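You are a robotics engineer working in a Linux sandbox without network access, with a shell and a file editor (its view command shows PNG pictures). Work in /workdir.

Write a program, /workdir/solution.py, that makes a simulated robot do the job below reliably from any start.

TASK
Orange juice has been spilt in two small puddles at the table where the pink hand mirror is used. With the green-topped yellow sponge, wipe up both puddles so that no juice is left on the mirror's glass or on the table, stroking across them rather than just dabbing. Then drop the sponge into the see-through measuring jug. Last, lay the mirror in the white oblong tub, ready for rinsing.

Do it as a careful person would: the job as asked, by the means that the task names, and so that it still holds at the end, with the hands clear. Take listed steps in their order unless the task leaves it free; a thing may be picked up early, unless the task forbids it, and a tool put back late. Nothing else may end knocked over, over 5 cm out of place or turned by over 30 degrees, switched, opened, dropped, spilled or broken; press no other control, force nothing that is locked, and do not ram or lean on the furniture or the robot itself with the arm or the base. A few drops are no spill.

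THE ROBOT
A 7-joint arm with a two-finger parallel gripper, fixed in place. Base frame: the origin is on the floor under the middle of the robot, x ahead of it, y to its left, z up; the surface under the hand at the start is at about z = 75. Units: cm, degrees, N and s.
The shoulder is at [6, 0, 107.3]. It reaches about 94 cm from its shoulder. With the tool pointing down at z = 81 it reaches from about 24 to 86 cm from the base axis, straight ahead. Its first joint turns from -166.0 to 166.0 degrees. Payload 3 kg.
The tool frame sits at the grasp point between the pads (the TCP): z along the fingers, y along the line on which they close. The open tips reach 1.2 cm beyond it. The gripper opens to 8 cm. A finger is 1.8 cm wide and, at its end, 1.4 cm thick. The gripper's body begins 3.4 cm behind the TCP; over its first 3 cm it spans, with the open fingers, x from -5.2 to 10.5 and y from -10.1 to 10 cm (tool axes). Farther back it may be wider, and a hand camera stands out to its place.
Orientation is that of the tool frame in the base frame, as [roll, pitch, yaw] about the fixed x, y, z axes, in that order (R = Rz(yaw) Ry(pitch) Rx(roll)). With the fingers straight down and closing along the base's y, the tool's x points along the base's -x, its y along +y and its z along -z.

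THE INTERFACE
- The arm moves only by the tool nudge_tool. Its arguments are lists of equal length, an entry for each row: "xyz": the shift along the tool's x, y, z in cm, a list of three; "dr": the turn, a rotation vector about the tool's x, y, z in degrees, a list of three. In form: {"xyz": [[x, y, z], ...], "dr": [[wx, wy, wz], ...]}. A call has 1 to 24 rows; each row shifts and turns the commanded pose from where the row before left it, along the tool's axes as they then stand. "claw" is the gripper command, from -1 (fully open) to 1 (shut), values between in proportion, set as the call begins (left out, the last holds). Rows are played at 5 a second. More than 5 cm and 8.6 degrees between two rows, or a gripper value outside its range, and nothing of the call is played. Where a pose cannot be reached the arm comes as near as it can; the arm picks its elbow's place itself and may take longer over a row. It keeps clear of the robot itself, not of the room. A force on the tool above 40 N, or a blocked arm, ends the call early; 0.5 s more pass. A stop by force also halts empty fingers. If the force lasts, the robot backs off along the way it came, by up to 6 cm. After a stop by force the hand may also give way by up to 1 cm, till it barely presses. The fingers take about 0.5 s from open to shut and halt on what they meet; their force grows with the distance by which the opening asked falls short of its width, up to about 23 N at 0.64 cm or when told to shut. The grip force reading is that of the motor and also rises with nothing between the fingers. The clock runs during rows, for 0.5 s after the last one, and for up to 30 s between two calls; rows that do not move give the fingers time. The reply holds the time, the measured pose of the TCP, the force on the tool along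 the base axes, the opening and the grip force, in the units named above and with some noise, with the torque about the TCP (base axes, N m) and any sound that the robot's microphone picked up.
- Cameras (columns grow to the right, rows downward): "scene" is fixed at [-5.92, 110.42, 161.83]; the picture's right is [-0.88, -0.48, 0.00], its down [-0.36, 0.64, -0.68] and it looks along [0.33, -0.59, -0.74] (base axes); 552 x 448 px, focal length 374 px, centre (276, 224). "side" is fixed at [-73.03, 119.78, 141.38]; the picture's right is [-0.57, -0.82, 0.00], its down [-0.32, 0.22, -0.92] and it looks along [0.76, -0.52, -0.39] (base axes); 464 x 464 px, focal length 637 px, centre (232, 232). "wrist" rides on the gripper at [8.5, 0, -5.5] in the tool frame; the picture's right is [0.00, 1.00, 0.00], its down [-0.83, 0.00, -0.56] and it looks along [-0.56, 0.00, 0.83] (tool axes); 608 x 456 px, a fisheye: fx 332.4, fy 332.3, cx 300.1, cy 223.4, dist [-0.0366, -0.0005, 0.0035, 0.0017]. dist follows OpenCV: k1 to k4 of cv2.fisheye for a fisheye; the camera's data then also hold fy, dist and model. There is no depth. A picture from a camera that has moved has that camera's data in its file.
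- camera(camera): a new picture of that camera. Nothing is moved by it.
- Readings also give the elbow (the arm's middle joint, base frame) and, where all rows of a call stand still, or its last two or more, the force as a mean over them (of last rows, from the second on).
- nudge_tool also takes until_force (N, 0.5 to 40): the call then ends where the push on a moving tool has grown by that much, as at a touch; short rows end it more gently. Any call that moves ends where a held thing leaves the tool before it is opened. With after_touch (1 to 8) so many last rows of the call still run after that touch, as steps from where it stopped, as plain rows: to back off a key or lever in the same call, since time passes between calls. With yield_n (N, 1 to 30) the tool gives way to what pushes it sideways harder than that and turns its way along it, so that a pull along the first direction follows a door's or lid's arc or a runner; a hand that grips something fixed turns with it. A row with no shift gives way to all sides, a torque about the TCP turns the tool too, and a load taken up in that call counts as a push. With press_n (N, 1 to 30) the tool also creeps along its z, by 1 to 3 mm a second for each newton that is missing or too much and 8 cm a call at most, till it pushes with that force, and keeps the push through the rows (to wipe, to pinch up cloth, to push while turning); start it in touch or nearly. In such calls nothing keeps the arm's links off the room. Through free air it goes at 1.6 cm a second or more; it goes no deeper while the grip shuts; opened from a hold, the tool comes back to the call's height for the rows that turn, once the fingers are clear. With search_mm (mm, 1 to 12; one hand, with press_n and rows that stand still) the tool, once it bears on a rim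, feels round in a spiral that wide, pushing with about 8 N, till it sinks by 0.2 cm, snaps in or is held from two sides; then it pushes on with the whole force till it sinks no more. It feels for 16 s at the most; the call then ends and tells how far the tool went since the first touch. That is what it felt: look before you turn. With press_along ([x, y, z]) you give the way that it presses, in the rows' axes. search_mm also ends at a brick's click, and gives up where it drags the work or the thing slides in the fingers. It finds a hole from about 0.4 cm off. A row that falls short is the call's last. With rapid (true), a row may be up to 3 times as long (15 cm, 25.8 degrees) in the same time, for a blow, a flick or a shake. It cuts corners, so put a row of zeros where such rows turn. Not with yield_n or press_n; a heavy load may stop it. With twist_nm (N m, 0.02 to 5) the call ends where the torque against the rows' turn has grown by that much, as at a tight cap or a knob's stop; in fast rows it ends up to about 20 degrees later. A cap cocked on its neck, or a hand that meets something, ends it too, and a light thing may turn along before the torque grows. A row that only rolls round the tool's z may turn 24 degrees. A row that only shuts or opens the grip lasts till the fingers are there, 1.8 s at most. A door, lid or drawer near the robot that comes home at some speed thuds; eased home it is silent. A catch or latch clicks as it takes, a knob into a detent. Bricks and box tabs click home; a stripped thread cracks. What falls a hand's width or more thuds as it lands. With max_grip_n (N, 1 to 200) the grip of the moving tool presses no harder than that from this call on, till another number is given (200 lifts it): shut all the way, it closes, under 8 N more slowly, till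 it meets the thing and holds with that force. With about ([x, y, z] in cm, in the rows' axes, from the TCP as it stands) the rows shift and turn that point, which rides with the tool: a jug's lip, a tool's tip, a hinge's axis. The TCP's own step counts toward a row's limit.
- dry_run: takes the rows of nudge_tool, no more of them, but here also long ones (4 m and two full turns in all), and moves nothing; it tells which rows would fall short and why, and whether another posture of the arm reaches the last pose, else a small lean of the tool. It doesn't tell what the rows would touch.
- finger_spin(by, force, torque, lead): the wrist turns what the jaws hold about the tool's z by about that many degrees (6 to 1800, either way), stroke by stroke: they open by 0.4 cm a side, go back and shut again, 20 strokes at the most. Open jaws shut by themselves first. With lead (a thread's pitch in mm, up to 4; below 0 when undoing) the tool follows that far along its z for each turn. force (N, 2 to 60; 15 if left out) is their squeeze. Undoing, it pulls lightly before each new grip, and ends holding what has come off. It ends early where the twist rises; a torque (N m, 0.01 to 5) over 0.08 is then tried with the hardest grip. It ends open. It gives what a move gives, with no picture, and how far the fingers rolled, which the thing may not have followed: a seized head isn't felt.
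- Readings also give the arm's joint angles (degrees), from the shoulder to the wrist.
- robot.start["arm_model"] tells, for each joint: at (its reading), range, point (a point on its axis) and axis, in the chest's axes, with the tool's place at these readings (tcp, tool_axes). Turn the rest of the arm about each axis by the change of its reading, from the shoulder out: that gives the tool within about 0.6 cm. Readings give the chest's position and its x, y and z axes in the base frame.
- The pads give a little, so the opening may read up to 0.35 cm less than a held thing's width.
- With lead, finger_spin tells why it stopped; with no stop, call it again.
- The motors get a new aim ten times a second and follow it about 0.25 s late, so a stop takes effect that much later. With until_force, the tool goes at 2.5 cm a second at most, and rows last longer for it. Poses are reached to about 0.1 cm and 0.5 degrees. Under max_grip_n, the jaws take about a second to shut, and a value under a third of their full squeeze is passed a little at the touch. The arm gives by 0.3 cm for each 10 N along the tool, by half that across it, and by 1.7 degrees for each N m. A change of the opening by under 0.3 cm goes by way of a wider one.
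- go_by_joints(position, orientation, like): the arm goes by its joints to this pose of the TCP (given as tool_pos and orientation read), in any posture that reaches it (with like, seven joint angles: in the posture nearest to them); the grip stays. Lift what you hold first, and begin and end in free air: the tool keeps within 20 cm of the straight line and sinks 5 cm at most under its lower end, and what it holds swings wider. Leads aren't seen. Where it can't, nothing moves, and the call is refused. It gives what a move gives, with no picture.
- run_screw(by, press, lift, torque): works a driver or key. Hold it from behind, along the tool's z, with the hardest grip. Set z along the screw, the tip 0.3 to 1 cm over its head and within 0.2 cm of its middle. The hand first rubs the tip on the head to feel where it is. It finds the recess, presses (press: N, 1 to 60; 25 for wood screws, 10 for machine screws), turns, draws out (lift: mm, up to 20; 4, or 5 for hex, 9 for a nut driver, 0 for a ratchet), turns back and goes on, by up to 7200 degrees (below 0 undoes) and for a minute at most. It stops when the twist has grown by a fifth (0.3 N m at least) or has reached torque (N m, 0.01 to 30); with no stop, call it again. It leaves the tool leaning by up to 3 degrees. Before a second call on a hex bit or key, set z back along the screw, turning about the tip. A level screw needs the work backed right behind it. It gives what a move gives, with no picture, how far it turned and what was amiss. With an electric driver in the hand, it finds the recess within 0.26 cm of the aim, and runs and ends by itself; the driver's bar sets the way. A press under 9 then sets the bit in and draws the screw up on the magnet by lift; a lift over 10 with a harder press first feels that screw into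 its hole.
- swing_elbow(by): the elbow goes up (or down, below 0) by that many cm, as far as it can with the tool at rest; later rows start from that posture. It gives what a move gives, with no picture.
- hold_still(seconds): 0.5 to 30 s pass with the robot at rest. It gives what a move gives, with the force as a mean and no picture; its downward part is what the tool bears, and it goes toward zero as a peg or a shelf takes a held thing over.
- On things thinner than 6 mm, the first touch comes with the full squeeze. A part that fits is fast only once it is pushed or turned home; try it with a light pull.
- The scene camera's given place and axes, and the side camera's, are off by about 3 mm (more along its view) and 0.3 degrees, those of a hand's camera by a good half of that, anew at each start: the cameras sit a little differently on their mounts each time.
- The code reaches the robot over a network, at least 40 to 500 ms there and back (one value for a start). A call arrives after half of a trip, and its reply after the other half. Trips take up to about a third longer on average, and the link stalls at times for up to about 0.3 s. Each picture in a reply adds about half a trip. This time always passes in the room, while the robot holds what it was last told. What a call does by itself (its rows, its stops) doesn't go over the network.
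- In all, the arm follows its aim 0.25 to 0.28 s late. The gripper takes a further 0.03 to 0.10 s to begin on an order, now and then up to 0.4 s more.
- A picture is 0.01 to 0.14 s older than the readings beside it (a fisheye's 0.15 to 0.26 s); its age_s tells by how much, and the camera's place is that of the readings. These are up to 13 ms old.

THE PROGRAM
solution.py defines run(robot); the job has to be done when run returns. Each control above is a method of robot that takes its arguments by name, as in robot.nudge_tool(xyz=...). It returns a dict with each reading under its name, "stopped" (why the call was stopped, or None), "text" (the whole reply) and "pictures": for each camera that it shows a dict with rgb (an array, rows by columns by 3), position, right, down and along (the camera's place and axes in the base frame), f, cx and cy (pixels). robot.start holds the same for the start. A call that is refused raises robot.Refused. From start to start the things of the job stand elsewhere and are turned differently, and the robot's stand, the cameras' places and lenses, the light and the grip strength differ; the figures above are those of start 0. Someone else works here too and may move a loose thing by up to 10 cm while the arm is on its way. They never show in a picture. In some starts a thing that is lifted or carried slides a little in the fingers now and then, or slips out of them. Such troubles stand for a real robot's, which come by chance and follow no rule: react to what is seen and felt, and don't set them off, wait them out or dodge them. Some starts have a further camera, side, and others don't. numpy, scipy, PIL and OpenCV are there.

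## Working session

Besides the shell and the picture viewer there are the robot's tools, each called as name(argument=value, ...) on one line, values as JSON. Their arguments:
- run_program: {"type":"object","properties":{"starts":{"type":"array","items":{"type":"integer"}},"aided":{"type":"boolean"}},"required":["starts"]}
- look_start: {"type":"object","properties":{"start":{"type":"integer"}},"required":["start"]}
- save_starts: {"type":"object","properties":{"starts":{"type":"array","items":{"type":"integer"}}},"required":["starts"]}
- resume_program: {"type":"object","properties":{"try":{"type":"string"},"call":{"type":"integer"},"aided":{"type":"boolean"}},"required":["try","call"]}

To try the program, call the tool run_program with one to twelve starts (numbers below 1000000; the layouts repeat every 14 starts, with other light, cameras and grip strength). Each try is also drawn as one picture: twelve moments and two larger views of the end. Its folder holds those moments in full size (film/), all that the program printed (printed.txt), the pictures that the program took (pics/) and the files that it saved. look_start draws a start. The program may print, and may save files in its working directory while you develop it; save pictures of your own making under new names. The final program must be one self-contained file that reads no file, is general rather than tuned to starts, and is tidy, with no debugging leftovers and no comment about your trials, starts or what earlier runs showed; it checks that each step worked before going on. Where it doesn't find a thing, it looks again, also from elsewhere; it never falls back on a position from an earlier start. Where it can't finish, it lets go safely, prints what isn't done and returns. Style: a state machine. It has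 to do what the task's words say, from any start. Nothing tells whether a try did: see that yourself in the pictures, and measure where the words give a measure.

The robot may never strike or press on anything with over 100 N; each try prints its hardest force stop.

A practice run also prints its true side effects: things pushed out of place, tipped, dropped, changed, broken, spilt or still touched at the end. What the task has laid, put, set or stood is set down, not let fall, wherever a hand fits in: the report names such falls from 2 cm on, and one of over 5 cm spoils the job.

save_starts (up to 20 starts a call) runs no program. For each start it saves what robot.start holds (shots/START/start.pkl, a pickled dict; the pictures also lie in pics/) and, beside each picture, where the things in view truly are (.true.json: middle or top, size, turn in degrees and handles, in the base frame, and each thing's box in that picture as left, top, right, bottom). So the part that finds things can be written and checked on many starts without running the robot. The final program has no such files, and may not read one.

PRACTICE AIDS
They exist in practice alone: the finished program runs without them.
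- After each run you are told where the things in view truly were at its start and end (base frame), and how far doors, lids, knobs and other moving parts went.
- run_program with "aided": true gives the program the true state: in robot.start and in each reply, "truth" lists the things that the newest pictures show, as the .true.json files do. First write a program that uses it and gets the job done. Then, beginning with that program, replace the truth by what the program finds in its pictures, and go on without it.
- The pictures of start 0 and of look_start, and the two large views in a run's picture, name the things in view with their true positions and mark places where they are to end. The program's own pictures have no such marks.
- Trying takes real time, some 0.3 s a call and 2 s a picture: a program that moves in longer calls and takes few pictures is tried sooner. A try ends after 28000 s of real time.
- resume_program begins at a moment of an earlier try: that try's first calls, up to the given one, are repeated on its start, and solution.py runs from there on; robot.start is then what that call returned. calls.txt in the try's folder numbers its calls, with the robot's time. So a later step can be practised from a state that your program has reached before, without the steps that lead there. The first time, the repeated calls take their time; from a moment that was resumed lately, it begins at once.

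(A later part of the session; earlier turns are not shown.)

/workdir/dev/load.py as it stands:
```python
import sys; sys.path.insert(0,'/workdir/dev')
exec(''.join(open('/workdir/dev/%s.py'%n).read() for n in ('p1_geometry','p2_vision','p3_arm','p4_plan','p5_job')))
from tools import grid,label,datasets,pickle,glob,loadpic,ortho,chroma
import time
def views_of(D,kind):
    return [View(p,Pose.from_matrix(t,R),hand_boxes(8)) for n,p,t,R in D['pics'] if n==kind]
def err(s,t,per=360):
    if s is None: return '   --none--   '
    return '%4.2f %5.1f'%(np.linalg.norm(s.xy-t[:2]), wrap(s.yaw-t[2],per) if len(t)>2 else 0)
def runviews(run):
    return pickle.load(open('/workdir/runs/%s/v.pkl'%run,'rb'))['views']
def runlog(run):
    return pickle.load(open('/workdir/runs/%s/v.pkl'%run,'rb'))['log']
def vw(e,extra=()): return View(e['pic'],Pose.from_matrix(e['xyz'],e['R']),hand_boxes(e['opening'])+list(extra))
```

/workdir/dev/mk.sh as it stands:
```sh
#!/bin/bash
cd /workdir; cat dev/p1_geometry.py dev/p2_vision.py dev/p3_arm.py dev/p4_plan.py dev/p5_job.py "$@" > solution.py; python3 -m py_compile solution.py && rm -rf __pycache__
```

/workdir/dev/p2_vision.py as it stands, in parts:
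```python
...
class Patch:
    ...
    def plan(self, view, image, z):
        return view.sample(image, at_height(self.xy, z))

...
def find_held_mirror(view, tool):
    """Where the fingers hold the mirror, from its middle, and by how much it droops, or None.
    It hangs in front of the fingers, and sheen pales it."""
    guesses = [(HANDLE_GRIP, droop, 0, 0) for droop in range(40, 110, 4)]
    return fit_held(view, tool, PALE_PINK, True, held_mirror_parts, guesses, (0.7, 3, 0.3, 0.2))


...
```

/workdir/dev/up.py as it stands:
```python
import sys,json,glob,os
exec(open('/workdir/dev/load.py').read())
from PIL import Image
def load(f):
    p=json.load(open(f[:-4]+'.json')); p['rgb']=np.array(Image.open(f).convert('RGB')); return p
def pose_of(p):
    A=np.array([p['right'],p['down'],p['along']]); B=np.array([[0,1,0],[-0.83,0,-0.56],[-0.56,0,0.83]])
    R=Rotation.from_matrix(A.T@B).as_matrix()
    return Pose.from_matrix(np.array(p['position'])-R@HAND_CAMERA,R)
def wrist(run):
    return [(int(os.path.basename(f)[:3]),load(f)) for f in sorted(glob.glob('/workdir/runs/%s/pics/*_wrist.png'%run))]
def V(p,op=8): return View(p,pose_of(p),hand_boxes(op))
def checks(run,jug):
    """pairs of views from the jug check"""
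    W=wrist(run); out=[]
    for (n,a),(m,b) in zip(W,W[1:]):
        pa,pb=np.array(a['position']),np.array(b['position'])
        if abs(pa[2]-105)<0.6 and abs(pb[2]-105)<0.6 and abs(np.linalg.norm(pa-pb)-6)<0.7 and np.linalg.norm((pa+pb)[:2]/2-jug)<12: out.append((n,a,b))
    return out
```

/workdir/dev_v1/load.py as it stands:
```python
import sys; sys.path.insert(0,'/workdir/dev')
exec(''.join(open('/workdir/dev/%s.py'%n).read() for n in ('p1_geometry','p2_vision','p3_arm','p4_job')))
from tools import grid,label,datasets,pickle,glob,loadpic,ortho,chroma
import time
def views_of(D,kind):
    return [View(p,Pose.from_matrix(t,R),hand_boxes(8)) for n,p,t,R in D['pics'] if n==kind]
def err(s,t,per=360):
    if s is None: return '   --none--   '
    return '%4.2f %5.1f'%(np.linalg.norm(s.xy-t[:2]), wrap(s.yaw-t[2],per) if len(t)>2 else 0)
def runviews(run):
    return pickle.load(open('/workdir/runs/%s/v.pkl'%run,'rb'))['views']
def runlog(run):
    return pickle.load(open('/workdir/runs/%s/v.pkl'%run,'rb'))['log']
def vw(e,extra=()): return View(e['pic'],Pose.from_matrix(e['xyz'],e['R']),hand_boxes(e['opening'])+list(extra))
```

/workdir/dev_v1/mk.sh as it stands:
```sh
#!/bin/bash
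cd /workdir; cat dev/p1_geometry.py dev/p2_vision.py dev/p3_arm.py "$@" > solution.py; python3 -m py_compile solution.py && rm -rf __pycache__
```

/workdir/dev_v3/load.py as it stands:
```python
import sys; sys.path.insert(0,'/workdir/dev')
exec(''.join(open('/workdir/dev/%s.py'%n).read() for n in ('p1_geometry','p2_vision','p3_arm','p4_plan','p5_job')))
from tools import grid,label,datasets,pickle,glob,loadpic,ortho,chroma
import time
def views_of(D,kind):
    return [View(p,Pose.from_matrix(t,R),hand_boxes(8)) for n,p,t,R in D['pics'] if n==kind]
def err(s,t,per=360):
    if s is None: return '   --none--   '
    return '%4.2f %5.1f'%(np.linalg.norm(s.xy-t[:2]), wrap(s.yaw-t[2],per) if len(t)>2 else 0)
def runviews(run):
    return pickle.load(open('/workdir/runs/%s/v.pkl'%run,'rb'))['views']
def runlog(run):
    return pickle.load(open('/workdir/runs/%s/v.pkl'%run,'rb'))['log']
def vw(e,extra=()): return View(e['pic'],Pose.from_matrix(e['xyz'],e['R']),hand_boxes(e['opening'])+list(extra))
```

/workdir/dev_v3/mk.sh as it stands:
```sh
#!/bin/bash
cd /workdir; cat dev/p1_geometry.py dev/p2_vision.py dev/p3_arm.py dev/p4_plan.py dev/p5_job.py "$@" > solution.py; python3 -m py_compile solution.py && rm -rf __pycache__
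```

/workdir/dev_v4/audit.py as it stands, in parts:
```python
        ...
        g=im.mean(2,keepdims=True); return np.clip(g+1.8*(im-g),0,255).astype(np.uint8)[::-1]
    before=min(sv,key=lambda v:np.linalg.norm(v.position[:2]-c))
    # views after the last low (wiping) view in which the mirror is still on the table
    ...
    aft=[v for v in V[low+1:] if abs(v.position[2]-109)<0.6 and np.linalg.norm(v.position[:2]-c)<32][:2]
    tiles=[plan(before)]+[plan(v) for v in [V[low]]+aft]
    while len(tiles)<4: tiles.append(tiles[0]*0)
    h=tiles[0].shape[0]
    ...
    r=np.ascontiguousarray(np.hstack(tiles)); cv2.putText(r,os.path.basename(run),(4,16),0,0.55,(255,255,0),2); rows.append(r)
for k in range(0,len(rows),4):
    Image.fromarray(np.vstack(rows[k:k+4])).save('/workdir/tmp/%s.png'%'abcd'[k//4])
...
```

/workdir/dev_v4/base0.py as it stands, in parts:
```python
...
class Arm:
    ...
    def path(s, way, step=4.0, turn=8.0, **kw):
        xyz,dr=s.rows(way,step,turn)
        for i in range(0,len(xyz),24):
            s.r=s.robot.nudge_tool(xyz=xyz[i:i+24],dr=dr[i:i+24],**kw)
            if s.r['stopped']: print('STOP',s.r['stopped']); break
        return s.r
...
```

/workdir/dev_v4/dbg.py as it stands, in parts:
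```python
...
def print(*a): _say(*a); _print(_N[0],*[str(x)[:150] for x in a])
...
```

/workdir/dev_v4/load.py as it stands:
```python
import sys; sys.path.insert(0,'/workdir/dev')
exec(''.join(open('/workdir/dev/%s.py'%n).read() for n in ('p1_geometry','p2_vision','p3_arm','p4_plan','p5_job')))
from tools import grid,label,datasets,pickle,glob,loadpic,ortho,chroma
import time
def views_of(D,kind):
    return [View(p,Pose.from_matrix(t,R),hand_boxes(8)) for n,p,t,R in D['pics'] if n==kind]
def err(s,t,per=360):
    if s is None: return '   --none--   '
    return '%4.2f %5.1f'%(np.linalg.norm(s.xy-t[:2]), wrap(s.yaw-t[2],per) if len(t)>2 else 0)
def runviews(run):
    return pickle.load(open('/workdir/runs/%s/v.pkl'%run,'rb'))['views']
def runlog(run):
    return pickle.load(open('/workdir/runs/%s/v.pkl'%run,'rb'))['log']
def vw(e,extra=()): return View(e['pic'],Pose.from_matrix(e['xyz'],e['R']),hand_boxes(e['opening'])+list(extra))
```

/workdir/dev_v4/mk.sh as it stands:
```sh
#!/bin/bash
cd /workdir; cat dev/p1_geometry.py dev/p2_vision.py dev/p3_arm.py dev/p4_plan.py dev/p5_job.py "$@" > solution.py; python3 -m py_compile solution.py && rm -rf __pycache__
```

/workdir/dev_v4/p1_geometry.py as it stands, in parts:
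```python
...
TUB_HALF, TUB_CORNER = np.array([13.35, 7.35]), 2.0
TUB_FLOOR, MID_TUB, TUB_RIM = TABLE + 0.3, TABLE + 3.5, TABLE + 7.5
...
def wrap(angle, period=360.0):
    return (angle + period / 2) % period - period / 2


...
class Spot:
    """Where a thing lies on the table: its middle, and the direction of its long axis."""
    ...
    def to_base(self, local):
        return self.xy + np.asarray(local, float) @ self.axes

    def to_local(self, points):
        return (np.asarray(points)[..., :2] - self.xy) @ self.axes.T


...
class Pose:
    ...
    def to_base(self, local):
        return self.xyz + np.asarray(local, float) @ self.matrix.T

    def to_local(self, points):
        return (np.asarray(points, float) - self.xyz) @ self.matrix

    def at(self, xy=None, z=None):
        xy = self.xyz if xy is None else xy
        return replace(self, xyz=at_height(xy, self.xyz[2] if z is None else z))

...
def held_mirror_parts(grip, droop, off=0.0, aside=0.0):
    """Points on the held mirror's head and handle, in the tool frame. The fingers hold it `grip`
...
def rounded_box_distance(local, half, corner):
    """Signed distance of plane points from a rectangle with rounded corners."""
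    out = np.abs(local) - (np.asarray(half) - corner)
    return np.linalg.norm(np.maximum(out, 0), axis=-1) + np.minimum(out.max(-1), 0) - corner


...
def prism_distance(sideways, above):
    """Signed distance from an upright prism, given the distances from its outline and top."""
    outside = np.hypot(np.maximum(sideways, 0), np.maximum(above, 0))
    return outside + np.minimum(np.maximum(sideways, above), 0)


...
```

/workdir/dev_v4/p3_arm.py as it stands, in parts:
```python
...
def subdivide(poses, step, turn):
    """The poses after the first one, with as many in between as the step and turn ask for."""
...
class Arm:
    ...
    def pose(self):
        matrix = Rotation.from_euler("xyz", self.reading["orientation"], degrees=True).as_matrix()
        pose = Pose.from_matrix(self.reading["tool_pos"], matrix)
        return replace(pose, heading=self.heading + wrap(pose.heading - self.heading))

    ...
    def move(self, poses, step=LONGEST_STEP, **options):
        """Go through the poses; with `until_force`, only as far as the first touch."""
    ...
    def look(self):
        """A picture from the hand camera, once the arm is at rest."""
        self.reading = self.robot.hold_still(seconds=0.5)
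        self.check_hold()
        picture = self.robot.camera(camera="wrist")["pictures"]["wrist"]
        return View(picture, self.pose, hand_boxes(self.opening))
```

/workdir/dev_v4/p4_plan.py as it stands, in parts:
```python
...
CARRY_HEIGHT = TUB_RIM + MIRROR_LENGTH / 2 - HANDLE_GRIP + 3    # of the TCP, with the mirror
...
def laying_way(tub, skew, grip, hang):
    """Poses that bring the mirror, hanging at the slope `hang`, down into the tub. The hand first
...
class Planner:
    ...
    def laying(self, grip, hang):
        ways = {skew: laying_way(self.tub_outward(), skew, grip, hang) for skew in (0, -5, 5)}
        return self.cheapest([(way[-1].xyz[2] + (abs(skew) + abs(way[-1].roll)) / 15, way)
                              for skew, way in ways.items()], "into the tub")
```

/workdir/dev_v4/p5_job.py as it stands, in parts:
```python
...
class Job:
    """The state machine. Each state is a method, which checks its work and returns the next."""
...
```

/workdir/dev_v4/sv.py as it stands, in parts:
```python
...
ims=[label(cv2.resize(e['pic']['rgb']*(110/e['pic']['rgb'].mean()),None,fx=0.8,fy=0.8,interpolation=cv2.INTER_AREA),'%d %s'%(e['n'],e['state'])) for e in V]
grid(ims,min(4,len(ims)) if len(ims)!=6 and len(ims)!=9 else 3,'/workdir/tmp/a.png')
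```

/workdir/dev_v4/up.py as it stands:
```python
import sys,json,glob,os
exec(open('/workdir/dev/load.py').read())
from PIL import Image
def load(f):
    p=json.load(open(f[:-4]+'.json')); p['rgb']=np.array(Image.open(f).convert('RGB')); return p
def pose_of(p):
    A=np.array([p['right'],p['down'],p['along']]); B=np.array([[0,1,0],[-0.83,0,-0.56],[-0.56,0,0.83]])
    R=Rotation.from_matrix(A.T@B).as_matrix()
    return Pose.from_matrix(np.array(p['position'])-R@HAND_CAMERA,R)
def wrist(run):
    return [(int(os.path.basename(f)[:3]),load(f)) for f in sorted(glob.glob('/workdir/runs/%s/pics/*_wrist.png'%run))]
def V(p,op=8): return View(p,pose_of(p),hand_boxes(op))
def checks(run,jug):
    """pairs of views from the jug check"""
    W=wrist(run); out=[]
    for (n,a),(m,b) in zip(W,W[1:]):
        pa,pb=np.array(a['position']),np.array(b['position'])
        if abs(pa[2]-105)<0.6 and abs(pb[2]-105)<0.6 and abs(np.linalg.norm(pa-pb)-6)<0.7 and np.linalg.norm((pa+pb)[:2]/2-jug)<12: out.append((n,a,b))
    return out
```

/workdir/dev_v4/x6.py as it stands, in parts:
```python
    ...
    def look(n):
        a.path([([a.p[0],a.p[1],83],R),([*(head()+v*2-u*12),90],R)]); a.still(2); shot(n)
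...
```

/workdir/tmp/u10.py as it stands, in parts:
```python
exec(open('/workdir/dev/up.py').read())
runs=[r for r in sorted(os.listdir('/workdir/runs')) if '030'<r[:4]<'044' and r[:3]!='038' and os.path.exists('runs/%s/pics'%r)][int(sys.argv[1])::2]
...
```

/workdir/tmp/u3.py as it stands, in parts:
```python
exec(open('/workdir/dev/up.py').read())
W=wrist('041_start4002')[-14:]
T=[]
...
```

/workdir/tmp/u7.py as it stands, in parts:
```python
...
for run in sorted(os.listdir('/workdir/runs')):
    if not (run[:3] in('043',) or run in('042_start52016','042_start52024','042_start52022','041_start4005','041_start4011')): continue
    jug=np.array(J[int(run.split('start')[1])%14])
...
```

run_program(starts=[610001,610002,610003,610004,610005,610006,610007,610008,610009,610010,610011,610012], aided=false)

```text
start 610001: the program ran to its end; ended at 384 s after 237 calls; force stops 0; side effects: none; picture: runs/045_start610001/film.png
truly, at the start (base frame, cm): sponge middle [31.4, 56.3, 76.6]; measuring jug middle [32.8, 28.8, 82.2], turned 151.0 degrees; hand mirror middle [8.5, 58.0, 75.6], turned -45.0 degrees; soaking tub top [49.0, 72.2, 75.3], turned -85.0 degrees
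truly, at the end (base frame, cm): sponge middle [34.1, 28.2, 80.1]; measuring jug middle [32.8, 28.8, 82.2], turned 151.0 degrees; hand mirror middle [49.2, 71.8, 76.0], turned 95.0 degrees; soaking tub top [49.0, 72.2, 75.3], turned -85.0 degrees; flat hair tangle middle [64.5, 51.0, 78.2]; round hair tangle middle [66.7, 54.3, 78.2]; soaking tub middle [49.0, 72.2, 78.7], turned -85.0 degrees; mint hairbrush middle [61.8, 48.0, 76.4], turned 51.0 degrees; long hair tangle middle [73.6, 42.9, 78.2]; small hair tangle middle [77.2, 45.3, 78.2]; pink hairbrush middle [70.5, 39.7, 76.4], turned 40.0 degrees
truly, parts that move: centre table drawer slides from 0 (shut) to 344 (open) mm: 0 at the start, 0 to 0 on the way, 0 at the end; top right table drawer slides from 0 (shut) to 344 (open) mm: 0 at the start, 0 to 0 on the way, 0 at the end; top left table drawer slides from 0 (shut) to 344 (open) mm: 0 at the start, 0 to 0 on the way, 0 at the end
Setback in taking the mirror: the mirror isn't in the fingers.
The job is done.

start 610002: the program ran to its end; ended at 335 s after 203 calls; force stops 0; side effects: none; picture: runs/045_start610002/film.png
truly, at the start (base frame, cm): sponge middle [53.4, 15.6, 76.6]; measuring jug middle [43.0, -4.1, 82.2], turned -177.0 degrees; hand mirror middle [42.0, 35.0, 75.6], turned -90.0 degrees; soaking tub top [69.0, 37.0, 75.3], turned -158.0 degrees
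truly, at the end (base frame, cm): sponge middle [44.4, -4.2, 80.1]; measuring jug middle [43.0, -4.1, 82.2], turned -177.0 degrees; hand mirror middle [69.3, 37.4, 76.0], turned 23.0 degrees; soaking tub top [69.0, 37.0, 75.3], turned -158.0 degrees; soaking tub middle [69.0, 37.0, 78.7], turned -158.0 degrees; lilac hairbrush middle [65.6, 56.0, 76.4], turned 3.0 degrees; flat hair tangle middle [76.7, -9.5, 78.2]; round hair tangle middle [80.6, -8.8, 78.2]
truly, parts that move: top right table drawer slides from 0 (shut) to 344 (open) mm: 0 at the start, 0 to 0 on the way, 0 at the end; centre table drawer slides from 0 (shut) to 344 (open) mm: 0 at the start, 0 to 0 on the way, 0 at the end; top left table drawer slides from 0 (shut) to 344 (open) mm: 0 at the start, 0 to 0 on the way, 0 at the end
The job is done.

start 610003: the program ran to its end; ended at 314 s after 224 calls; force stops 0; side effects: none; picture: runs/045_start610003/film.png
truly, at the start (base frame, cm): sponge middle [26.1, 66.4, 76.6]; measuring jug middle [50.8, 27.1, 82.2], turned 108.0 degrees; hand mirror middle [8.5, 58.0, 75.6], turned -45.0 degrees; soaking tub top [55.9, 71.4, 75.3], turned 112.0 degrees
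truly, at the end (base frame, cm): sponge middle [50.9, 25.9, 80.1]; measuring jug middle [50.8, 27.1, 82.2], turned 108.0 degrees; hand mirror middle [55.9, 71.5, 76.0], turned 107.0 degrees; soaking tub top [55.9, 71.4, 75.3], turned 112.0 degrees; flat hair tangle middle [64.5, 51.0, 78.2]; round hair tangle middle [66.7, 54.3, 78.2]; mint hairbrush middle [61.8, 48.0, 76.4], turned 51.0 degrees; soaking tub middle [55.9, 71.4, 78.7], turned 112.0 degrees; long hair tangle middle [73.6, 43.0, 78.2]; small hair tangle middle [77.2, 45.3, 78.2]; pink hairbrush middle [70.5, 39.7, 76.4], turned 40.0 degrees; brush-cleaning rake middle [84.9, 35.3, 75.7], turned -45.0 degrees
truly, parts that move: centre table drawer slides from 0 (shut) to 344 (open) mm: 0 at the start, 0 to 0 on the way, 0 at the end; top left table drawer slides from 0 (shut) to 344 (open) mm: 0 at the start, 0 to 0 on the way, 0 at the end; top right table drawer slides from 0 (shut) to 344 (open) mm: 0 at the start, 0 to 0 on the way, 0 at the end
The job is done.

start 610004: the program ran to its end; ended at 280 s after 207 calls; force stops 0; side effects: none; picture: runs/045_start610004/film.png
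truly, at the start (base frame, cm): sponge middle [54.8, 21.8, 76.6]; measuring jug middle [37.5, -14.5, 82.2], turned 98.0 degrees; hand mirror middle [42.0, 35.0, 75.6], turned -90.0 degrees; soaking tub top [78.8, 18.9, 75.3], turned -7.0 degrees
truly, at the end (base frame, cm): sponge middle [37.2, -16.0, 80.1]; measuring jug middle [37.5, -14.5, 82.2], turned 98.0 degrees; hand mirror middle [79.8, 18.7, 76.0], turned -6.0 degrees; soaking tub top [78.9, 18.9, 75.3], turned -6.0 degrees; soaking tub middle [78.9, 18.9, 78.7], turned -6.0 degrees; round hair tangle middle [80.6, -8.8, 78.2]; flat hair tangle middle [76.7, -9.5, 78.2]; mint hairbrush middle [72.6, -9.8, 76.4], turned 6.0 degrees; long hair tangle middle [77.4, -21.7, 78.2]; small hair tangle middle [81.6, -22.6, 78.2]; pink hairbrush middle [72.9, -21.8, 76.4], turned -5.0 degrees
truly, parts that move: centre table drawer slides from 0 (shut) to 344 (open) mm: 0 at the start, 0 to 0 on the way, 0 at the end
The job is done.

start 610005: the program ran to its end; ended at 358 s after 197 calls; force stops 0; side effects: none; picture: runs/045_start610005/film.png
truly, at the start (base frame, cm): sponge middle [35.9, 68.0, 76.6]; measuring jug middle [41.9, 15.4, 82.2], turned -163.0 degrees; hand mirror middle [12.0, 54.4, 75.6], turned -45.0 degrees; soaking tub top [52.2, 55.0, 75.3], turned 62.0 degrees
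truly, at the end (base frame, cm): sponge middle [42.2, 16.3, 80.1]; measuring jug middle [41.9, 15.4, 82.2], turned -163.0 degrees; hand mirror middle [52.2, 55.1, 76.0], turned 63.0 degrees; soaking tub top [52.2, 55.0, 75.3], turned 62.0 degrees; flat hair tangle middle [68.0, 47.5, 78.2]; soaking tub middle [52.2, 55.0, 78.7], turned 62.0 degrees; mint hairbrush middle [65.3, 44.4, 76.4], turned 51.0 degrees; round hair tangle middle [70.3, 50.7, 78.2]; long hair tangle middle [77.2, 39.4, 78.2]; pink hairbrush middle [74.1, 36.1, 76.4], turned 40.0 degrees; small hair tangle middle [80.7, 41.7, 78.2]; brush-cleaning rake middle [88.5, 31.7, 75.7], turned -45.0 degrees
truly, parts that move: centre table drawer slides from 0 (shut) to 344 (open) mm: 0 at the start, 0 to 0 on the way, 0 at the end; top left table drawer slides from 0 (shut) to 344 (open) mm: 0 at the start, 0 to 0 on the way, 0 at the end; top right table drawer slides from 0 (shut) to 344 (open) mm: 0 at the start, 0 to 0 on the way, 0 at the end
The job is done.

start 610006: the program ran to its end; ended at 354 s after 261 calls; force stops 0; side effects: none; picture: runs/045_start610006/film.png
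truly, at the start (base frame, cm): sponge middle [32.2, 60.2, 76.6]; measuring jug middle [32.6, 30.0, 82.2], turned 43.0 degrees; hand mirror middle [4.3, 63.0, 75.6], turned 40.0 degrees; soaking tub top [41.4, 82.0, 75.3], turned -136.0 degrees
truly, at the end (base frame, cm): sponge middle [31.2, 28.9, 80.1]; measuring jug middle [32.6, 30.0, 82.2], turned 43.0 degrees; hand mirror middle [42.2, 80.6, 76.0], turned 49.0 degrees; soaking tub top [41.9, 80.1, 75.3], turned -131.0 degrees; soaking tub middle [41.9, 80.1, 78.7], turned -131.0 degrees; flat hair tangle middle [60.9, 54.5, 78.2]; round hair tangle middle [63.2, 57.8, 78.2]; mint hairbrush middle [58.3, 51.5, 76.4], turned 51.0 degrees; long hair tangle middle [70.1, 46.5, 78.2]; small hair tangle middle [73.7, 48.8, 78.2]; pink hairbrush middle [67.0, 43.2, 76.4], turned 40.0 degrees
truly, parts that move: centre table drawer slides from 0 (shut) to 344 (open) mm: 0 at the start, 0 to 0 on the way, 0 at the end; top left table drawer slides from 0 (shut) to 344 (open) mm: 0 at the start, 0 to 0 on the way, 0 at the end
Setback in laying the mirror in the tub: the mirror isn't in the fingers.
The job is done.

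start 610007: the program ran to its end; ended at 293 s after 197 calls; force stops 0; side effects: none; picture: runs/045_start610007/film.png
truly, at the start (base frame, cm): sponge middle [30.9, 53.4, 76.6]; measuring jug middle [38.4, 23.6, 82.2], turned -79.0 degrees; hand mirror middle [9.3, 59.3, 75.6], turned 146.0 degrees; soaking tub top [46.1, 66.2, 75.3], turned -62.0 degrees
truly, at the end (base frame, cm): sponge middle [38.0, 24.5, 80.1]; measuring jug middle [38.4, 23.6, 82.2], turned -79.0 degrees; hand mirror middle [45.9, 66.2, 76.0], turned 120.0 degrees; soaking tub top [46.1, 66.2, 75.3], turned -62.0 degrees; soaking tub middle [46.1, 66.2, 78.7], turned -62.0 degrees; flat hair tangle middle [64.5, 51.0, 78.2]; round hair tangle middle [66.7, 54.3, 78.2]; mint hairbrush middle [61.8, 48.0, 76.4], turned 51.0 degrees; long hair tangle middle [73.6, 43.0, 78.2]; small hair tangle middle [77.2, 45.3, 78.2]; pink hairbrush middle [70.5, 39.7, 76.4], turned 40.0 degrees
truly, parts that move: centre table drawer slides from 0 (shut) to 344 (open) mm: 0 at the start, 0 to 0 on the way, 0 at the end; top right table drawer slides from 0 (shut) to 344 (open) mm: 0 at the start, 0 to 0 on the way, 0 at the end; middle right table drawer slides from 0 (shut) to 344 (open) mm: 0 at the start, 0 to 0 on the way, 0 at the end
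The job is done.

start 610008: the program ran to its end; ended at 371 s after 239 calls; force stops 0; side effects: none; picture: runs/045_start610008/film.png
truly, at the start (base frame, cm): sponge middle [26.4, 56.2, 76.6]; measuring jug middle [47.3, 61.1, 82.2], turned -111.0 degrees; hand mirror middle [4.9, 61.5, 75.6], turned -45.0 degrees; soaking tub top [25.3, 85.4, 75.3], turned 129.0 degrees
truly, at the end (base frame, cm): sponge middle [47.5, 62.0, 80.1]; measuring jug middle [47.3, 61.1, 82.2], turned -111.0 degrees; hand mirror middle [25.1, 85.3, 76.0], turned 127.0 degrees; soaking tub top [25.3, 85.4, 75.3], turned 129.0 degrees; soaking tub middle [25.3, 85.4, 78.7], turned 129.0 degrees; flat hair tangle middle [60.9, 54.6, 78.2]; round hair tangle middle [63.2, 57.8, 78.2]; lilac hairbrush middle [6.7, 93.0, 76.4], turned 48.0 degrees; mint hairbrush middle [58.3, 51.5, 76.4], turned 51.0 degrees
truly, parts that move: centre table drawer slides from 0 (shut) to 344 (open) mm: 0 at the start, 0 to 0 on the way, 0 at the end
Setback in taking the mirror: the mirror isn't in the fingers.
The job is done.

start 610009: the program ran to its end; ended at 329 s after 195 calls; force stops 0; side effects: none; picture: runs/045_start610009/film.png
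truly, at the start (base frame, cm): sponge middle [54.6, 0.6, 76.6]; measuring jug middle [51.5, -17.1, 82.2], turned 160.0 degrees; hand mirror middle [47.0, 30.0, 75.6], turned -90.0 degrees; soaking tub top [72.2, 29.6, 75.3], turned 60.0 degrees
truly, at the end (base frame, cm): sponge middle [52.5, -17.8, 80.1]; measuring jug middle [51.5, -17.1, 82.2], turned 161.0 degrees; hand mirror middle [72.1, 29.4, 76.0], turned 59.0 degrees; soaking tub top [72.2, 29.6, 75.3], turned 59.0 degrees; soaking tub middle [72.2, 29.6, 78.7], turned 59.0 degrees; lilac hairbrush middle [70.6, 51.0, 76.4], turned 3.0 degrees; flat hair tangle middle [81.7, -14.5, 78.2]; round hair tangle middle [85.6, -13.8, 78.2]; mint hairbrush middle [77.6, -14.8, 76.4], turned 6.0 degrees
truly, parts that move: top right table drawer slides from 0 (shut) to 344 (open) mm: 0 at the start, 0 to 0 on the way, 0 at the end; centre table drawer slides from 0 (shut) to 344 (open) mm: 0 at the start, 0 to 0 on the way, 0 at the end
The job is done.

start 610010: the program ran to its end; ended at 324 s after 229 calls; force stops 0; side effects: none; picture: runs/045_start610010/film.png
truly, at the start (base frame, cm): sponge middle [57.4, 13.8, 76.6]; measuring jug middle [41.8, -18.2, 82.2], turned 6.0 degrees; hand mirror middle [42.0, 35.0, 75.6], turned -90.0 degrees; soaking tub top [77.4, 20.1, 75.3], turned 42.0 degrees
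truly, at the end (base frame, cm): sponge middle [40.8, -18.3, 80.1]; measuring jug middle [41.8, -18.2, 82.2], turned 6.0 degrees; hand mirror middle [77.3, 19.6, 76.0], turned 43.0 degrees; soaking tub top [77.4, 20.1, 75.3], turned 42.0 degrees; soaking tub middle [77.4, 20.1, 78.7], turned 42.0 degrees; round hair tangle middle [80.6, -8.8, 78.2]; flat hair tangle middle [76.7, -9.5, 78.2]; mint hairbrush middle [72.6, -9.8, 76.4], turned 6.0 degrees; long hair tangle middle [77.4, -21.7, 78.2]; small hair tangle middle [81.6, -22.6, 78.2]; pink hairbrush middle [72.9, -21.8, 76.4], turned -5.0 degrees
truly, parts that move: centre table drawer slides from 0 (shut) to 344 (open) mm: 0 at the start, 0 to 0 on the way, 0 at the end; top right table drawer slides from 0 (shut) to 344 (open) mm: 0 at the start, 0 to 0 on the way, 0 at the end; middle right table drawer slides from 0 (shut) to 344 (open) mm: 0 at the start, 0 to 0 on the way, 0 at the end
The job is done.

start 610011: the program ran to its end; ended at 299 s after 199 calls; force stops 0; side effects: none; picture: runs/045_start610011/film.png
truly, at the start (base frame, cm): sponge middle [30.8, 67.7, 76.6]; measuring jug middle [46.6, 16.4, 82.2], turned -59.0 degrees; hand mirror middle [8.5, 58.0, 75.6], turned -45.0 degrees; soaking tub top [54.9, 64.5, 75.3], turned -136.0 degrees
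truly, at the end (base frame, cm): sponge middle [45.9, 16.9, 80.1]; measuring jug middle [46.6, 16.4, 82.2], turned -59.0 degrees; hand mirror middle [55.1, 64.5, 76.0], turned 44.0 degrees; soaking tub top [54.9, 64.5, 75.3], turned -136.0 degrees; flat hair tangle middle [64.5, 51.0, 78.2]; round hair tangle middle [66.7, 54.3, 78.2]; mint hairbrush middle [61.8, 48.0, 76.4], turned 51.0 degrees; soaking tub middle [54.9, 64.5, 78.7], turned -136.0 degrees; long hair tangle middle [73.6, 42.9, 78.2]; small hair tangle middle [77.2, 45.3, 78.2]; pink hairbrush middle [70.5, 39.7, 76.4], turned 40.0 degrees; brush-cleaning rake middle [84.9, 35.3, 75.7], turned -45.0 degrees; old toothbrush middle [91.9, 42.4, 75.8], turned -45.0 degrees
truly, parts that move: centre table drawer slides from 0 (shut) to 344 (open) mm: 0 at the start, 0 to 0 on the way, 0 at the end; top right table drawer slides from 0 (shut) to 344 (open) mm: 0 at the start, 0 to 0 on the way, 0 at the end; middle right table drawer slides from 0 (shut) to 344 (open) mm: 0 at the start, 0 to 0 on the way, 0 at the end
The job is done.

start 610012: the program ran to its end; ended at 334 s after 229 calls; force stops 0; side effects: none; picture: runs/045_start610012/film.png
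truly, at the start (base frame, cm): sponge middle [33.5, 39.2, 76.6]; measuring jug middle [54.7, 26.3, 82.2], turned 143.0 degrees; hand mirror middle [8.5, 58.0, 75.6], turned -45.0 degrees; soaking tub top [46.2, 69.2, 75.3], turned -47.0 degrees
truly, at the end (base frame, cm): sponge middle [55.6, 26.1, 80.1]; measuring jug middle [54.7, 26.3, 82.2], turned 143.0 degrees; hand mirror middle [45.8, 69.7, 76.0], turned 133.0 degrees; soaking tub top [46.2, 69.2, 75.3], turned -47.0 degrees; soaking tub middle [46.2, 69.2, 78.7], turned -47.0 degrees; flat hair tangle middle [64.5, 51.0, 78.2]; round hair tangle middle [66.7, 54.3, 78.2]; mint hairbrush middle [61.8, 48.0, 76.4], turned 51.0 degrees; long hair tangle middle [73.6, 42.9, 78.2]; small hair tangle middle [77.2, 45.3, 78.2]; pink hairbrush middle [70.5, 39.7, 76.4], turned 40.0 degrees
truly, parts that move: centre table drawer slides from 0 (shut) to 344 (open) mm: 0 at the start, 0 to 0 on the way, 0 at the end; top right table drawer slides from 0 (shut) to 344 (open) mm: 0 at the start, 0 to 0 on the way, 0 at the end; middle right table drawer slides from 0 (shut) to 344 (open) mm: 0 at the start, 0 to 0 on the way, 0 at the end; top left table drawer slides from 0 (shut) to 344 (open) mm: 0 at the start, 0 to 0 on the way, 0 at the end; middle left table drawer slides from 0 (shut) to 344 (open) mm: 0 at the start, 0 to 0 on the way, 0 at the end
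The job is done.
```

```bash
cd /workdir; cat > tmp/v1.py <<'E'
exec(open('/workdir/dev/up.py').read())
import re
T=[]
for run,tub in (('041_start4002',(41.4,82.0,44)),('045_start610006',(41.4,82.0,44)),('039_start305',(52.2,55.0,62)),('042_start52022',(41.4,82.0,44))):
    tub=Spot(np.array(tub[:2]),tub[2])
    for n,p in wrist(run)[-22:]:
        tool=pose_of(p)
        if abs(tool.xyz[2]-CARRY_HEIGHT)<0.7 and np.linalg.norm(tool.xyz[:2]-tub.xy)<15 and abs(wrap(tool.heading-tub.yaw))<3:
            seat=find_held_mirror(V(p,2.6),tool)
            if seat: break
    else: print(run,'none'); continue
    print(run,n,'seat',np.round(seat,1),'tool',np.round(tub.to_local(tool.xyz),1),round(tool.lean,1))
    way=laying_way(tub,0,seat[0],seat[1]-tool.lean); tool.heading=tub.yaw+wrap(tool.heading-tub.yaw)
    for i,q in enumerate(subdivide([tool]+way[:-1],2.5,8)[:11]):
        head=q.to_base(held_mirror_parts(seat[0],seat[1]-tool.lean+q.lean)[0]); loc=tub.to_local(head)
        d=prism_distance(np.abs(rounded_box_distance(loc,TUB_HALF,TUB_CORNER))-0.2,head[:,2]-TUB_RIM).min()
        print('  %d:z%.0f l%.0f tip%.1f wall%.1f'%(i+1,q.xyz[2],q.lean,head[:,2].min(),d),end='')
    print()
    im=cv2.resize(np.clip(p['rgb']*1.4,0,255).astype(np.uint8),(380,285)); T.append(im)
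Image.fromarray(np.hstack(T)).save('tmp/a.png')
E
python3 tmp/v1.py; for r in 045_start610006; do cut -c1-60 runs/$r/calls.txt | sed -n 192,216p | tr '\n' ';' | sed 's/nudge_tool/N/g; s/hold_still/h/g; s/dry_run/d/g; s/camera/c/g'; done
```

```text
041_start4002 235 seat [-8.3 64.2] tool [-13.   -4.6] -2.5
  1:z106 l2 tip86.4 wall4.5  2:z106 l7 tip86.4 wall4.7  3:z106 l11 tip86.3 wall5.1  4:z106 l16 tip86.3 wall5.5  5:z105 l20 tip86.2 wall6.0  6:z103 l19 tip83.8 wall4.2  7:z101 l18 tip81.5 wall2.8  8:z98 l17 tip79.1 wall1.8  9:z96 l16 tip76.7 wall1.4  10:z96 l13 tip76.4 wall1.4  11:z95 l9 tip76.2 wall1.4
045_start610006 234 seat [-7.8 77.3] tool [-13.2  -3.4] -2.9
  1:z105 l2 tip85.4 wall4.0  2:z105 l6 tip85.3 wall4.2  3:z105 l11 tip85.2 wall4.5  4:z105 l16 tip85.1 wall4.7  5:z105 l20 tip85.0 wall5.1  6:z103 l19 tip82.6 wall3.4  7:z100 l19 tip80.2 wall2.2  8:z98 l18 tip77.9 wall1.5  9:z95 l17 tip75.5 wall1.4  10:z95 l13 tip75.2 wall1.4  11:z95 l9 tip75.0 wall1.4
039_start305 211 seat [-7.5 83.2] tool [-5.5 -0.4] -2.8
  1:z105 l-1 tip85.2 wall5.2  2:z105 l0 tip84.8 wall5.0  3:z102 l0 tip82.4 wall3.5  4:z100 l0 tip80.0 wall2.2  5:z98 l0 tip77.7 wall1.6  6:z95 l0 tip75.3 wall1.4  7:z95 l0 tip75.0 wall1.4  8:z95 l0 tip74.8 wall1.4  9:z94 l0 tip74.2 wall1.4  10:z94 l0 tip73.7 wall1.4  11:z93 l0 tip72.9 wall1.4
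042_start52022 244 seat [-8.  66.3] tool [-12.9  -3.9] -2.7
  1:z105 l3 tip86.0 wall4.4  2:z105 l9 tip85.9 wall4.8  3:z105 l14 tip85.9 wall5.2  4:z105 l20 tip85.9 wall5.8  5:z103 l19 tip83.5 wall4.0  6:z100 l18 tip81.2 wall2.6  7:z98 l17 tip78.8 wall1.7  8:z96 l17 tip76.4 wall1.4  9:z95 l13 tip76.1 wall1.4  10:z95 l9 tip75.9 wall1.4  11:z95 l6 tip75.3 wall1.4
192 263.6 s N;193 264.6 s h;194 264.7 s c;195 265.1 s d;196 266.4 s N;197 270.2 s N;198 274.4 s N;199 276.1 s N;200 279.5 s N;201 282.1 s N;202 283.2 s h;203 283.3 s c;204 284.7 s d;205 286.2 s N;206 287.2 s h;207 287.3 s c;208 287.7 s d;209 289.5 s N;210 290.6 s h;211 290.6 s c;212 293.6 s N;213 294.3 s d;214 296.1 s N;215 296.2 s d;216 298.0 s N;
```

View /workdir/tmp/a.png

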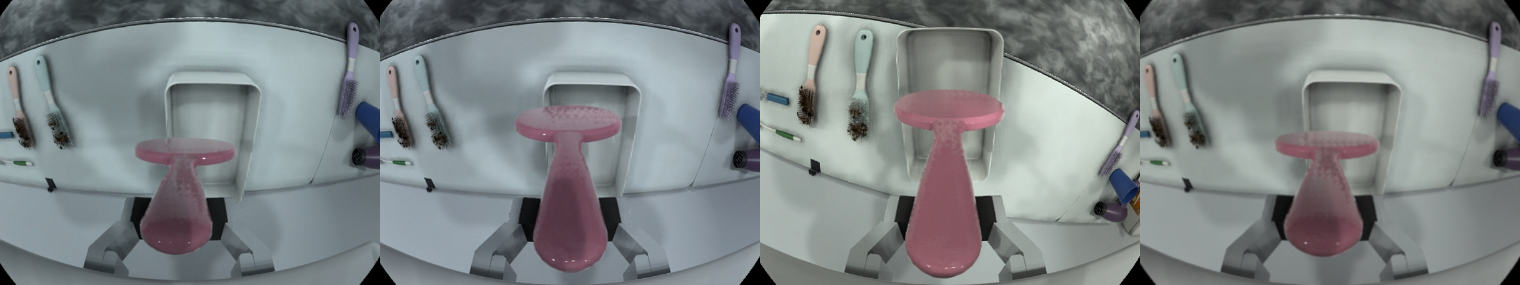

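```bash
cd /workdir; cp solution.py tmp/solution_045.py; cat > solution.py <<'E'
def run(robot):
    s=robot.start
    print({k:s[k] for k in ('t','stopped','tool_pos','orientation','ft_force','torque','gripper_width','gripper_force','joint angles') if k in s})
E
```

```text
(no output)
```

resume_program(try="045_start610006", call=205, aided=true)

```text
start 610006: the program ran to its end; ended at 281 s after 0 calls; force stops 0; side effects: hand mirror is still touched; picture: runs/046_start610006/film.png
truly, at the start (base frame, cm): sponge middle [32.2, 60.2, 76.6]; measuring jug middle [32.6, 30.0, 82.2], turned 43.0 degrees; hand mirror middle [4.3, 63.0, 75.6], turned 40.0 degrees; soaking tub top [41.4, 82.0, 75.3], turned -136.0 degrees
truly, at the end (base frame, cm): sponge middle [32.3, 29.2, 80.1]; measuring jug middle [32.6, 30.0, 82.2], turned 43.0 degrees; hand mirror middle [43.7, 65.0, 97.2], turned 64.0 degrees; soaking tub top [41.4, 82.0, 75.3], turned -136.0 degrees; soaking tub middle [41.4, 82.0, 78.7], turned -136.0 degrees; flat hair tangle middle [60.9, 54.5, 78.2]; round hair tangle middle [63.2, 57.8, 78.2]; mint hairbrush middle [58.3, 51.5, 76.4], turned 51.0 degrees; long hair tangle middle [70.1, 46.5, 78.2]; small hair tangle middle [73.7, 48.8, 78.2]; pink hairbrush middle [67.0, 43.2, 76.4], turned 40.0 degrees
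{'t': 281.2, 'stopped': None, 'tool_pos': [43.64, 65.02, 105.78], 'orientation': [179.9, -4.5, -113.4], 'ft_force': [0.4, 0.1, -1.1], 'torque': [-0.04, -0.02, 0.03], 'gripper_width': 2.58, 'gripper_force': 20.1, 'joint angles': [56.5, 48.0, 7.2, 47.3, -5.7, 89.4, -4.7]}
```

resume_program(try="041_start4002", call=206, aided=true)

```text
start 4002: the program ran to its end; ended at 315 s after 0 calls; force stops 0; side effects: hand mirror is still touched; picture: runs/047_start4002/film.png
truly, at the start (base frame, cm): sponge middle [32.2, 60.2, 76.6]; measuring jug middle [32.6, 30.0, 82.2], turned 43.0 degrees; hand mirror middle [4.3, 63.0, 75.6], turned 40.0 degrees; soaking tub top [41.4, 82.0, 75.3], turned -136.0 degrees
truly, at the end (base frame, cm): sponge middle [31.6, 29.5, 80.1]; measuring jug middle [32.6, 30.0, 82.2], turned 43.0 degrees; hand mirror middle [42.6, 81.4, 78.2], turned 51.0 degrees; soaking tub top [41.4, 82.0, 75.3], turned -136.0 degrees; soaking tub middle [41.4, 82.0, 78.7], turned -136.0 degrees; round hair tangle middle [63.2, 57.8, 78.2]; flat hair tangle middle [60.9, 54.6, 78.2]; mint hairbrush middle [58.3, 51.5, 76.4], turned 51.0 degrees; centre table drawer middle [14.9, 56.6, 61.8], slid to 0.0 (shut 0.0, open 34.4); lilac hairbrush middle [6.7, 93.0, 76.4], turned 48.0 degrees; long hair tangle middle [70.1, 46.5, 78.2]; pink hairbrush middle [67.0, 43.2, 76.4], turned 40.0 degrees
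truly, parts that move: centre table drawer slides from 0 (shut) to 344 (open) mm: 0 at the start, 0 to 0 on the way, 0 at the end; top right table drawer slides from 0 (shut) to 344 (open) mm: 0 at the start, 0 to 0 on the way, 0 at the end; top left table drawer slides from 0 (shut) to 344 (open) mm: 0 at the start, 0 to 0 on the way, 0 at the end; middle left table drawer slides from 0 (shut) to 344 (open) mm: 0 at the start, 0 to 0 on the way, 0 at the end; middle right table drawer slides from 0 (shut) to 344 (open) mm: 0 at the start, 0 to 0 on the way, 0 at the end
{'t': 315.4, 'stopped': None, 'tool_pos': [38.25, 75.96, 80.42], 'orientation': [177.3, 7.4, -130.6], 'ft_force': [0.0, 0.4, -0.5], 'torque': [-0.07, 0.04, 0.02], 'gripper_width': 2.52, 'gripper_force': 25.3, 'joint angles': [65.4, 73.6, 3.6, 41.2, -3.5, 57.4, 18.3]}
```

```bash
cd /workdir; dev/mk.sh; cmp solution.py tmp/solution_045.py && echo restored
```

```text
restored
```

```bash
cd /workdir; cat > dev/inj_lay.py <<'E'

def run(robot):
    job=Job(robot); job.held='mirror'; job.seat=(-8.3,64); job.at['mirror']=Spot(np.zeros(2))
    true=Spot(np.array([41.4,82.0]),44.0); job.at['tub']=true
    job.look(); top=job.arm.pose
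    for off in (0,0.5,-0.5,0,1,-1,0,-1.5,1.5,0):
        job.at['tub']=Spot(true.to_base([0,off]),44.0)
        way=job.plan.laying(job.seat[0],job.seat[1]-job.arm.pose.lean)
        try:
            job.arm.move(way[:2],step=2.5); r=job.arm.reading
            print(off,'roll',round(way[1].roll,1),'skew',round(way[1].heading-44),r['stopped'],r['ft_force'],r['gripper_width'],end=' ')
            job.arm.move([way[0],top],step=2.5); job.look()
            t=[x for x in robot.camera(camera='wrist')['truth'] if 'tub' in str(x.get('name',x))]
            print('seat',np.round(job.seat,1),str(t[-1])[:110] if t else None)
        except Setback as e:
            print('LOST',e,job.arm.reading['stopped'],job.arm.reading['tool_pos']); return
E
dev/mk.sh dev/inj_lay.py
```

```text
(no output)
```

resume_program(try="041_start4002", call=203, aided=true)

```text
start 4002: the program ran to its end; ended at 378 s after 62 calls; force stops 0; side effects: hand mirror is still touched; picture: runs/048_start4002/film.png
truly, at the start (base frame, cm): sponge middle [32.2, 60.2, 76.6]; measuring jug middle [32.6, 30.0, 82.2], turned 43.0 degrees; hand mirror middle [4.3, 63.0, 75.6], turned 40.0 degrees; soaking tub top [41.4, 82.0, 75.3], turned -136.0 degrees
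truly, at the end (base frame, cm): sponge middle [31.6, 29.5, 80.1]; measuring jug middle [32.6, 30.0, 82.2], turned 43.0 degrees; hand mirror middle [34.7, 69.4, 97.2], turned 50.0 degrees; soaking tub top [41.3, 82.1, 75.3], turned -136.0 degrees; soaking tub middle [41.3, 82.1, 78.7], turned -136.0 degrees; flat hair tangle middle [60.9, 54.6, 78.2]; round hair tangle middle [63.2, 57.8, 78.2]; mint hairbrush middle [58.3, 51.5, 76.4], turned 51.0 degrees
truly, parts that move: centre table drawer slides from 0 (shut) to 344 (open) mm: 0 at the start, 0 to 0 on the way, 0 at the end; top right table drawer slides from 0 (shut) to 344 (open) mm: 0 at the start, 0 to 0 on the way, 0 at the end; top left table drawer slides from 0 (shut) to 344 (open) mm: 0 at the start, 0 to 0 on the way, 0 at the end; middle left table drawer slides from 0 (shut) to 344 (open) mm: 0 at the start, 0 to 0 on the way, 0 at the end; middle right table drawer slides from 0 (shut) to 344 (open) mm: 0 at the start, 0 to 0 on the way, 0 at the end
0 roll 7.2 skew 0 None [-0.2, -0.4, -1.0] 2.55 seat [-7.9 73.6] {'name': 'soaking tub', 'centre': [41.4, 82.0, 78.7], 'size': [27.0, 15.0, 7.5], 'yaw': -136.0, 'tilt': 0, 'fo
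0.5 roll 6.1 skew 5 None [-0.5, -0.1, -0.6] 2.56 seat [-8.  76.4] {'name': 'soaking tub', 'centre': [41.4, 82.0, 78.7], 'size': [27.0, 15.0, 7.5], 'yaw': -136.0, 'tilt': 0, 'fo
-0.5 roll 7.1 skew 0 None [0.4, 0.7, -1.5] 2.56 seat [-7.9 77.9] {'name': 'soaking tub', 'centre': [41.4, 82.0, 78.7], 'size': [27.0, 15.0, 7.5], 'yaw': -136.0, 'tilt': 0, 'fo
0 roll 7.6 skew 0 None [0.0, -0.3, -0.2] 2.56 seat [-7.9 79.2] {'name': 'soaking tub', 'centre': [41.4, 82.0, 78.7], 'size': [27.0, 15.0, 7.5], 'yaw': -136.0, 'tilt': 0, 'fo
1 roll 6.6 skew 5 None [0.1, 0.5, -1.5] 2.56 seat [-7.8 80.7] {'name': 'soaking tub', 'centre': [41.4, 82.1, 78.7], 'size': [27.0, 15.0, 7.5], 'yaw': -136.0, 'tilt': 0, 'fo
-1 roll 7.0 skew 0 None [0.0, 0.2, -1.3] 2.56 seat [-7.8 81.4] {'name': 'soaking tub', 'centre': [41.4, 82.1, 78.7], 'size': [27.0, 15.0, 7.5], 'yaw': -136.0, 'tilt': 0, 'fo
0 roll 6.0 skew 5 None [0.3, -0.7, -0.6] 2.56 seat [-7.8 82.3] {'name': 'soaking tub', 'centre': [41.4, 82.1, 78.7], 'size': [27.0, 15.0, 7.5], 'yaw': -136.0, 'tilt': 0, 'fo
-1.5 roll 6.5 skew 0 None [0.1, 1.0, -1.4] 2.56 seat [-7.9 83.6] {'name': 'soaking tub', 'centre': [41.4, 82.1, 78.7], 'size': [27.0, 15.0, 7.5], 'yaw': -136.0, 'tilt': 0, 'fo
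1.5 roll 8.3 skew 0 None [-0.6, -0.4, -2.0] 2.56 seat [-7.9 84.7] {'name': 'soaking tub', 'centre': [41.3, 82.1, 78.7], 'size': [27.0, 15.0, 7.5], 'yaw': -136.0, 'tilt': 0, 'fo
0 roll 6.0 skew 5 None [0.2, -0.1, -0.2] 2.56 seat [-7.8 85. ] {'name': 'soaking tub', 'centre': [41.3, 82.1, 78.7], 'size': [27.0, 15.0, 7.5], 'yaw': -136.0, 'tilt': 0, 'fo
```

```bash
cd /workdir; dev/mk.sh; cmp solution.py tmp/solution_045.py && echo restored
```

```text
restored
```

run_program(starts=[610013,610014], aided=false)

```text
start 610013: the program ran to its end; ended at 321 s after 191 calls; force stops 0; side effects: none; picture: runs/049_start610013/film.png
truly, at the start (base frame, cm): sponge middle [55.4, 32.6, 76.6]; measuring jug middle [48.8, 3.0, 82.2], turned -34.0 degrees; hand mirror middle [42.0, 40.0, 75.6], turned -90.0 degrees; soaking tub top [84.1, 20.8, 75.3], turned 152.0 degrees
truly, at the end (base frame, cm): sponge middle [47.3, 3.8, 80.1]; measuring jug middle [48.8, 3.0, 82.2], turned -34.0 degrees; hand mirror middle [84.0, 20.7, 76.0], turned -28.0 degrees; soaking tub top [84.1, 20.8, 75.3], turned 152.0 degrees; soaking tub middle [84.1, 20.8, 78.7], turned 152.0 degrees; round hair tangle middle [80.6, -3.8, 78.2]; flat hair tangle middle [76.7, -4.5, 78.2]; mint hairbrush middle [72.6, -4.8, 76.4], turned 6.0 degrees; long hair tangle middle [77.4, -16.7, 78.2]; small hair tangle middle [81.6, -17.6, 78.2]; pink hairbrush middle [72.9, -16.8, 76.4], turned -5.0 degrees
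truly, parts that move: centre table drawer slides from 0 (shut) to 344 (open) mm: 0 at the start, 0 to 0 on the way, 0 at the end; top right table drawer slides from 0 (shut) to 344 (open) mm: 0 at the start, 0 to 0 on the way, 0 at the end
The job is done.

start 610014: the program ran to its end; ended at 288 s after 189 calls; force stops 0; side effects: none; picture: runs/049_start610014/film.png
truly, at the start (base frame, cm): sponge middle [55.5, 21.7, 76.6]; measuring jug middle [34.9, -11.0, 82.2], turned -16.0 degrees; hand mirror middle [40.7, 36.2, 75.6], turned 94.0 degrees; soaking tub top [86.3, 32.5, 75.3], turned 66.0 degrees
truly, at the end (base frame, cm): sponge middle [33.4, -10.8, 80.1]; measuring jug middle [34.9, -11.0, 82.2], turned -16.0 degrees; hand mirror middle [85.8, 32.6, 76.0], turned 62.0 degrees; soaking tub top [86.3, 32.5, 75.3], turned 66.0 degrees; soaking tub middle [86.3, 32.5, 78.7], turned 66.0 degrees; round hair tangle middle [80.6, -8.8, 78.2]; flat hair tangle middle [76.7, -9.5, 78.2]; mint hairbrush middle [72.6, -9.8, 76.4], turned 6.0 degrees
truly, parts that move: centre table drawer slides from 0 (shut) to 344 (open) mm: 0 at the start, 0 to 0 on the way, 0 at the end; top right table drawer slides from 0 (shut) to 344 (open) mm: 0 at the start, 0 to 0 on the way, 0 at the end
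The job is done.
```

```bash
cd /workdir; sed -i "s/tiles=\[plan(before)\]+\[plan(v) for v in \[V\[low\]\]+aft\]/tiles=[plan(before)]+[plan(v) for v in aft[-1:]]/; s/while len(tiles)<4/while len(tiles)<2/; s/for k in range(0,len(rows),4):/rows+=[rows[0]*0]*(len(rows)%2); rows=[np.hstack(rows[i:i+2]) for i in range(0,len(rows),2)]\nfor k in range(0,len(rows),4):/; s/before=min(sv,key=lambda v:np.linalg.norm(v.position\[:2\]-c))/before=max(sv,key=lambda v:P.plan(v,v.rgb,TABLE)[1].sum())/" dev/audit.py; python3 dev/audit.py 'runs/045_*' 'runs/049_*'; ls runs | tail -2
```

```text
7
049_start610013
049_start610014
```

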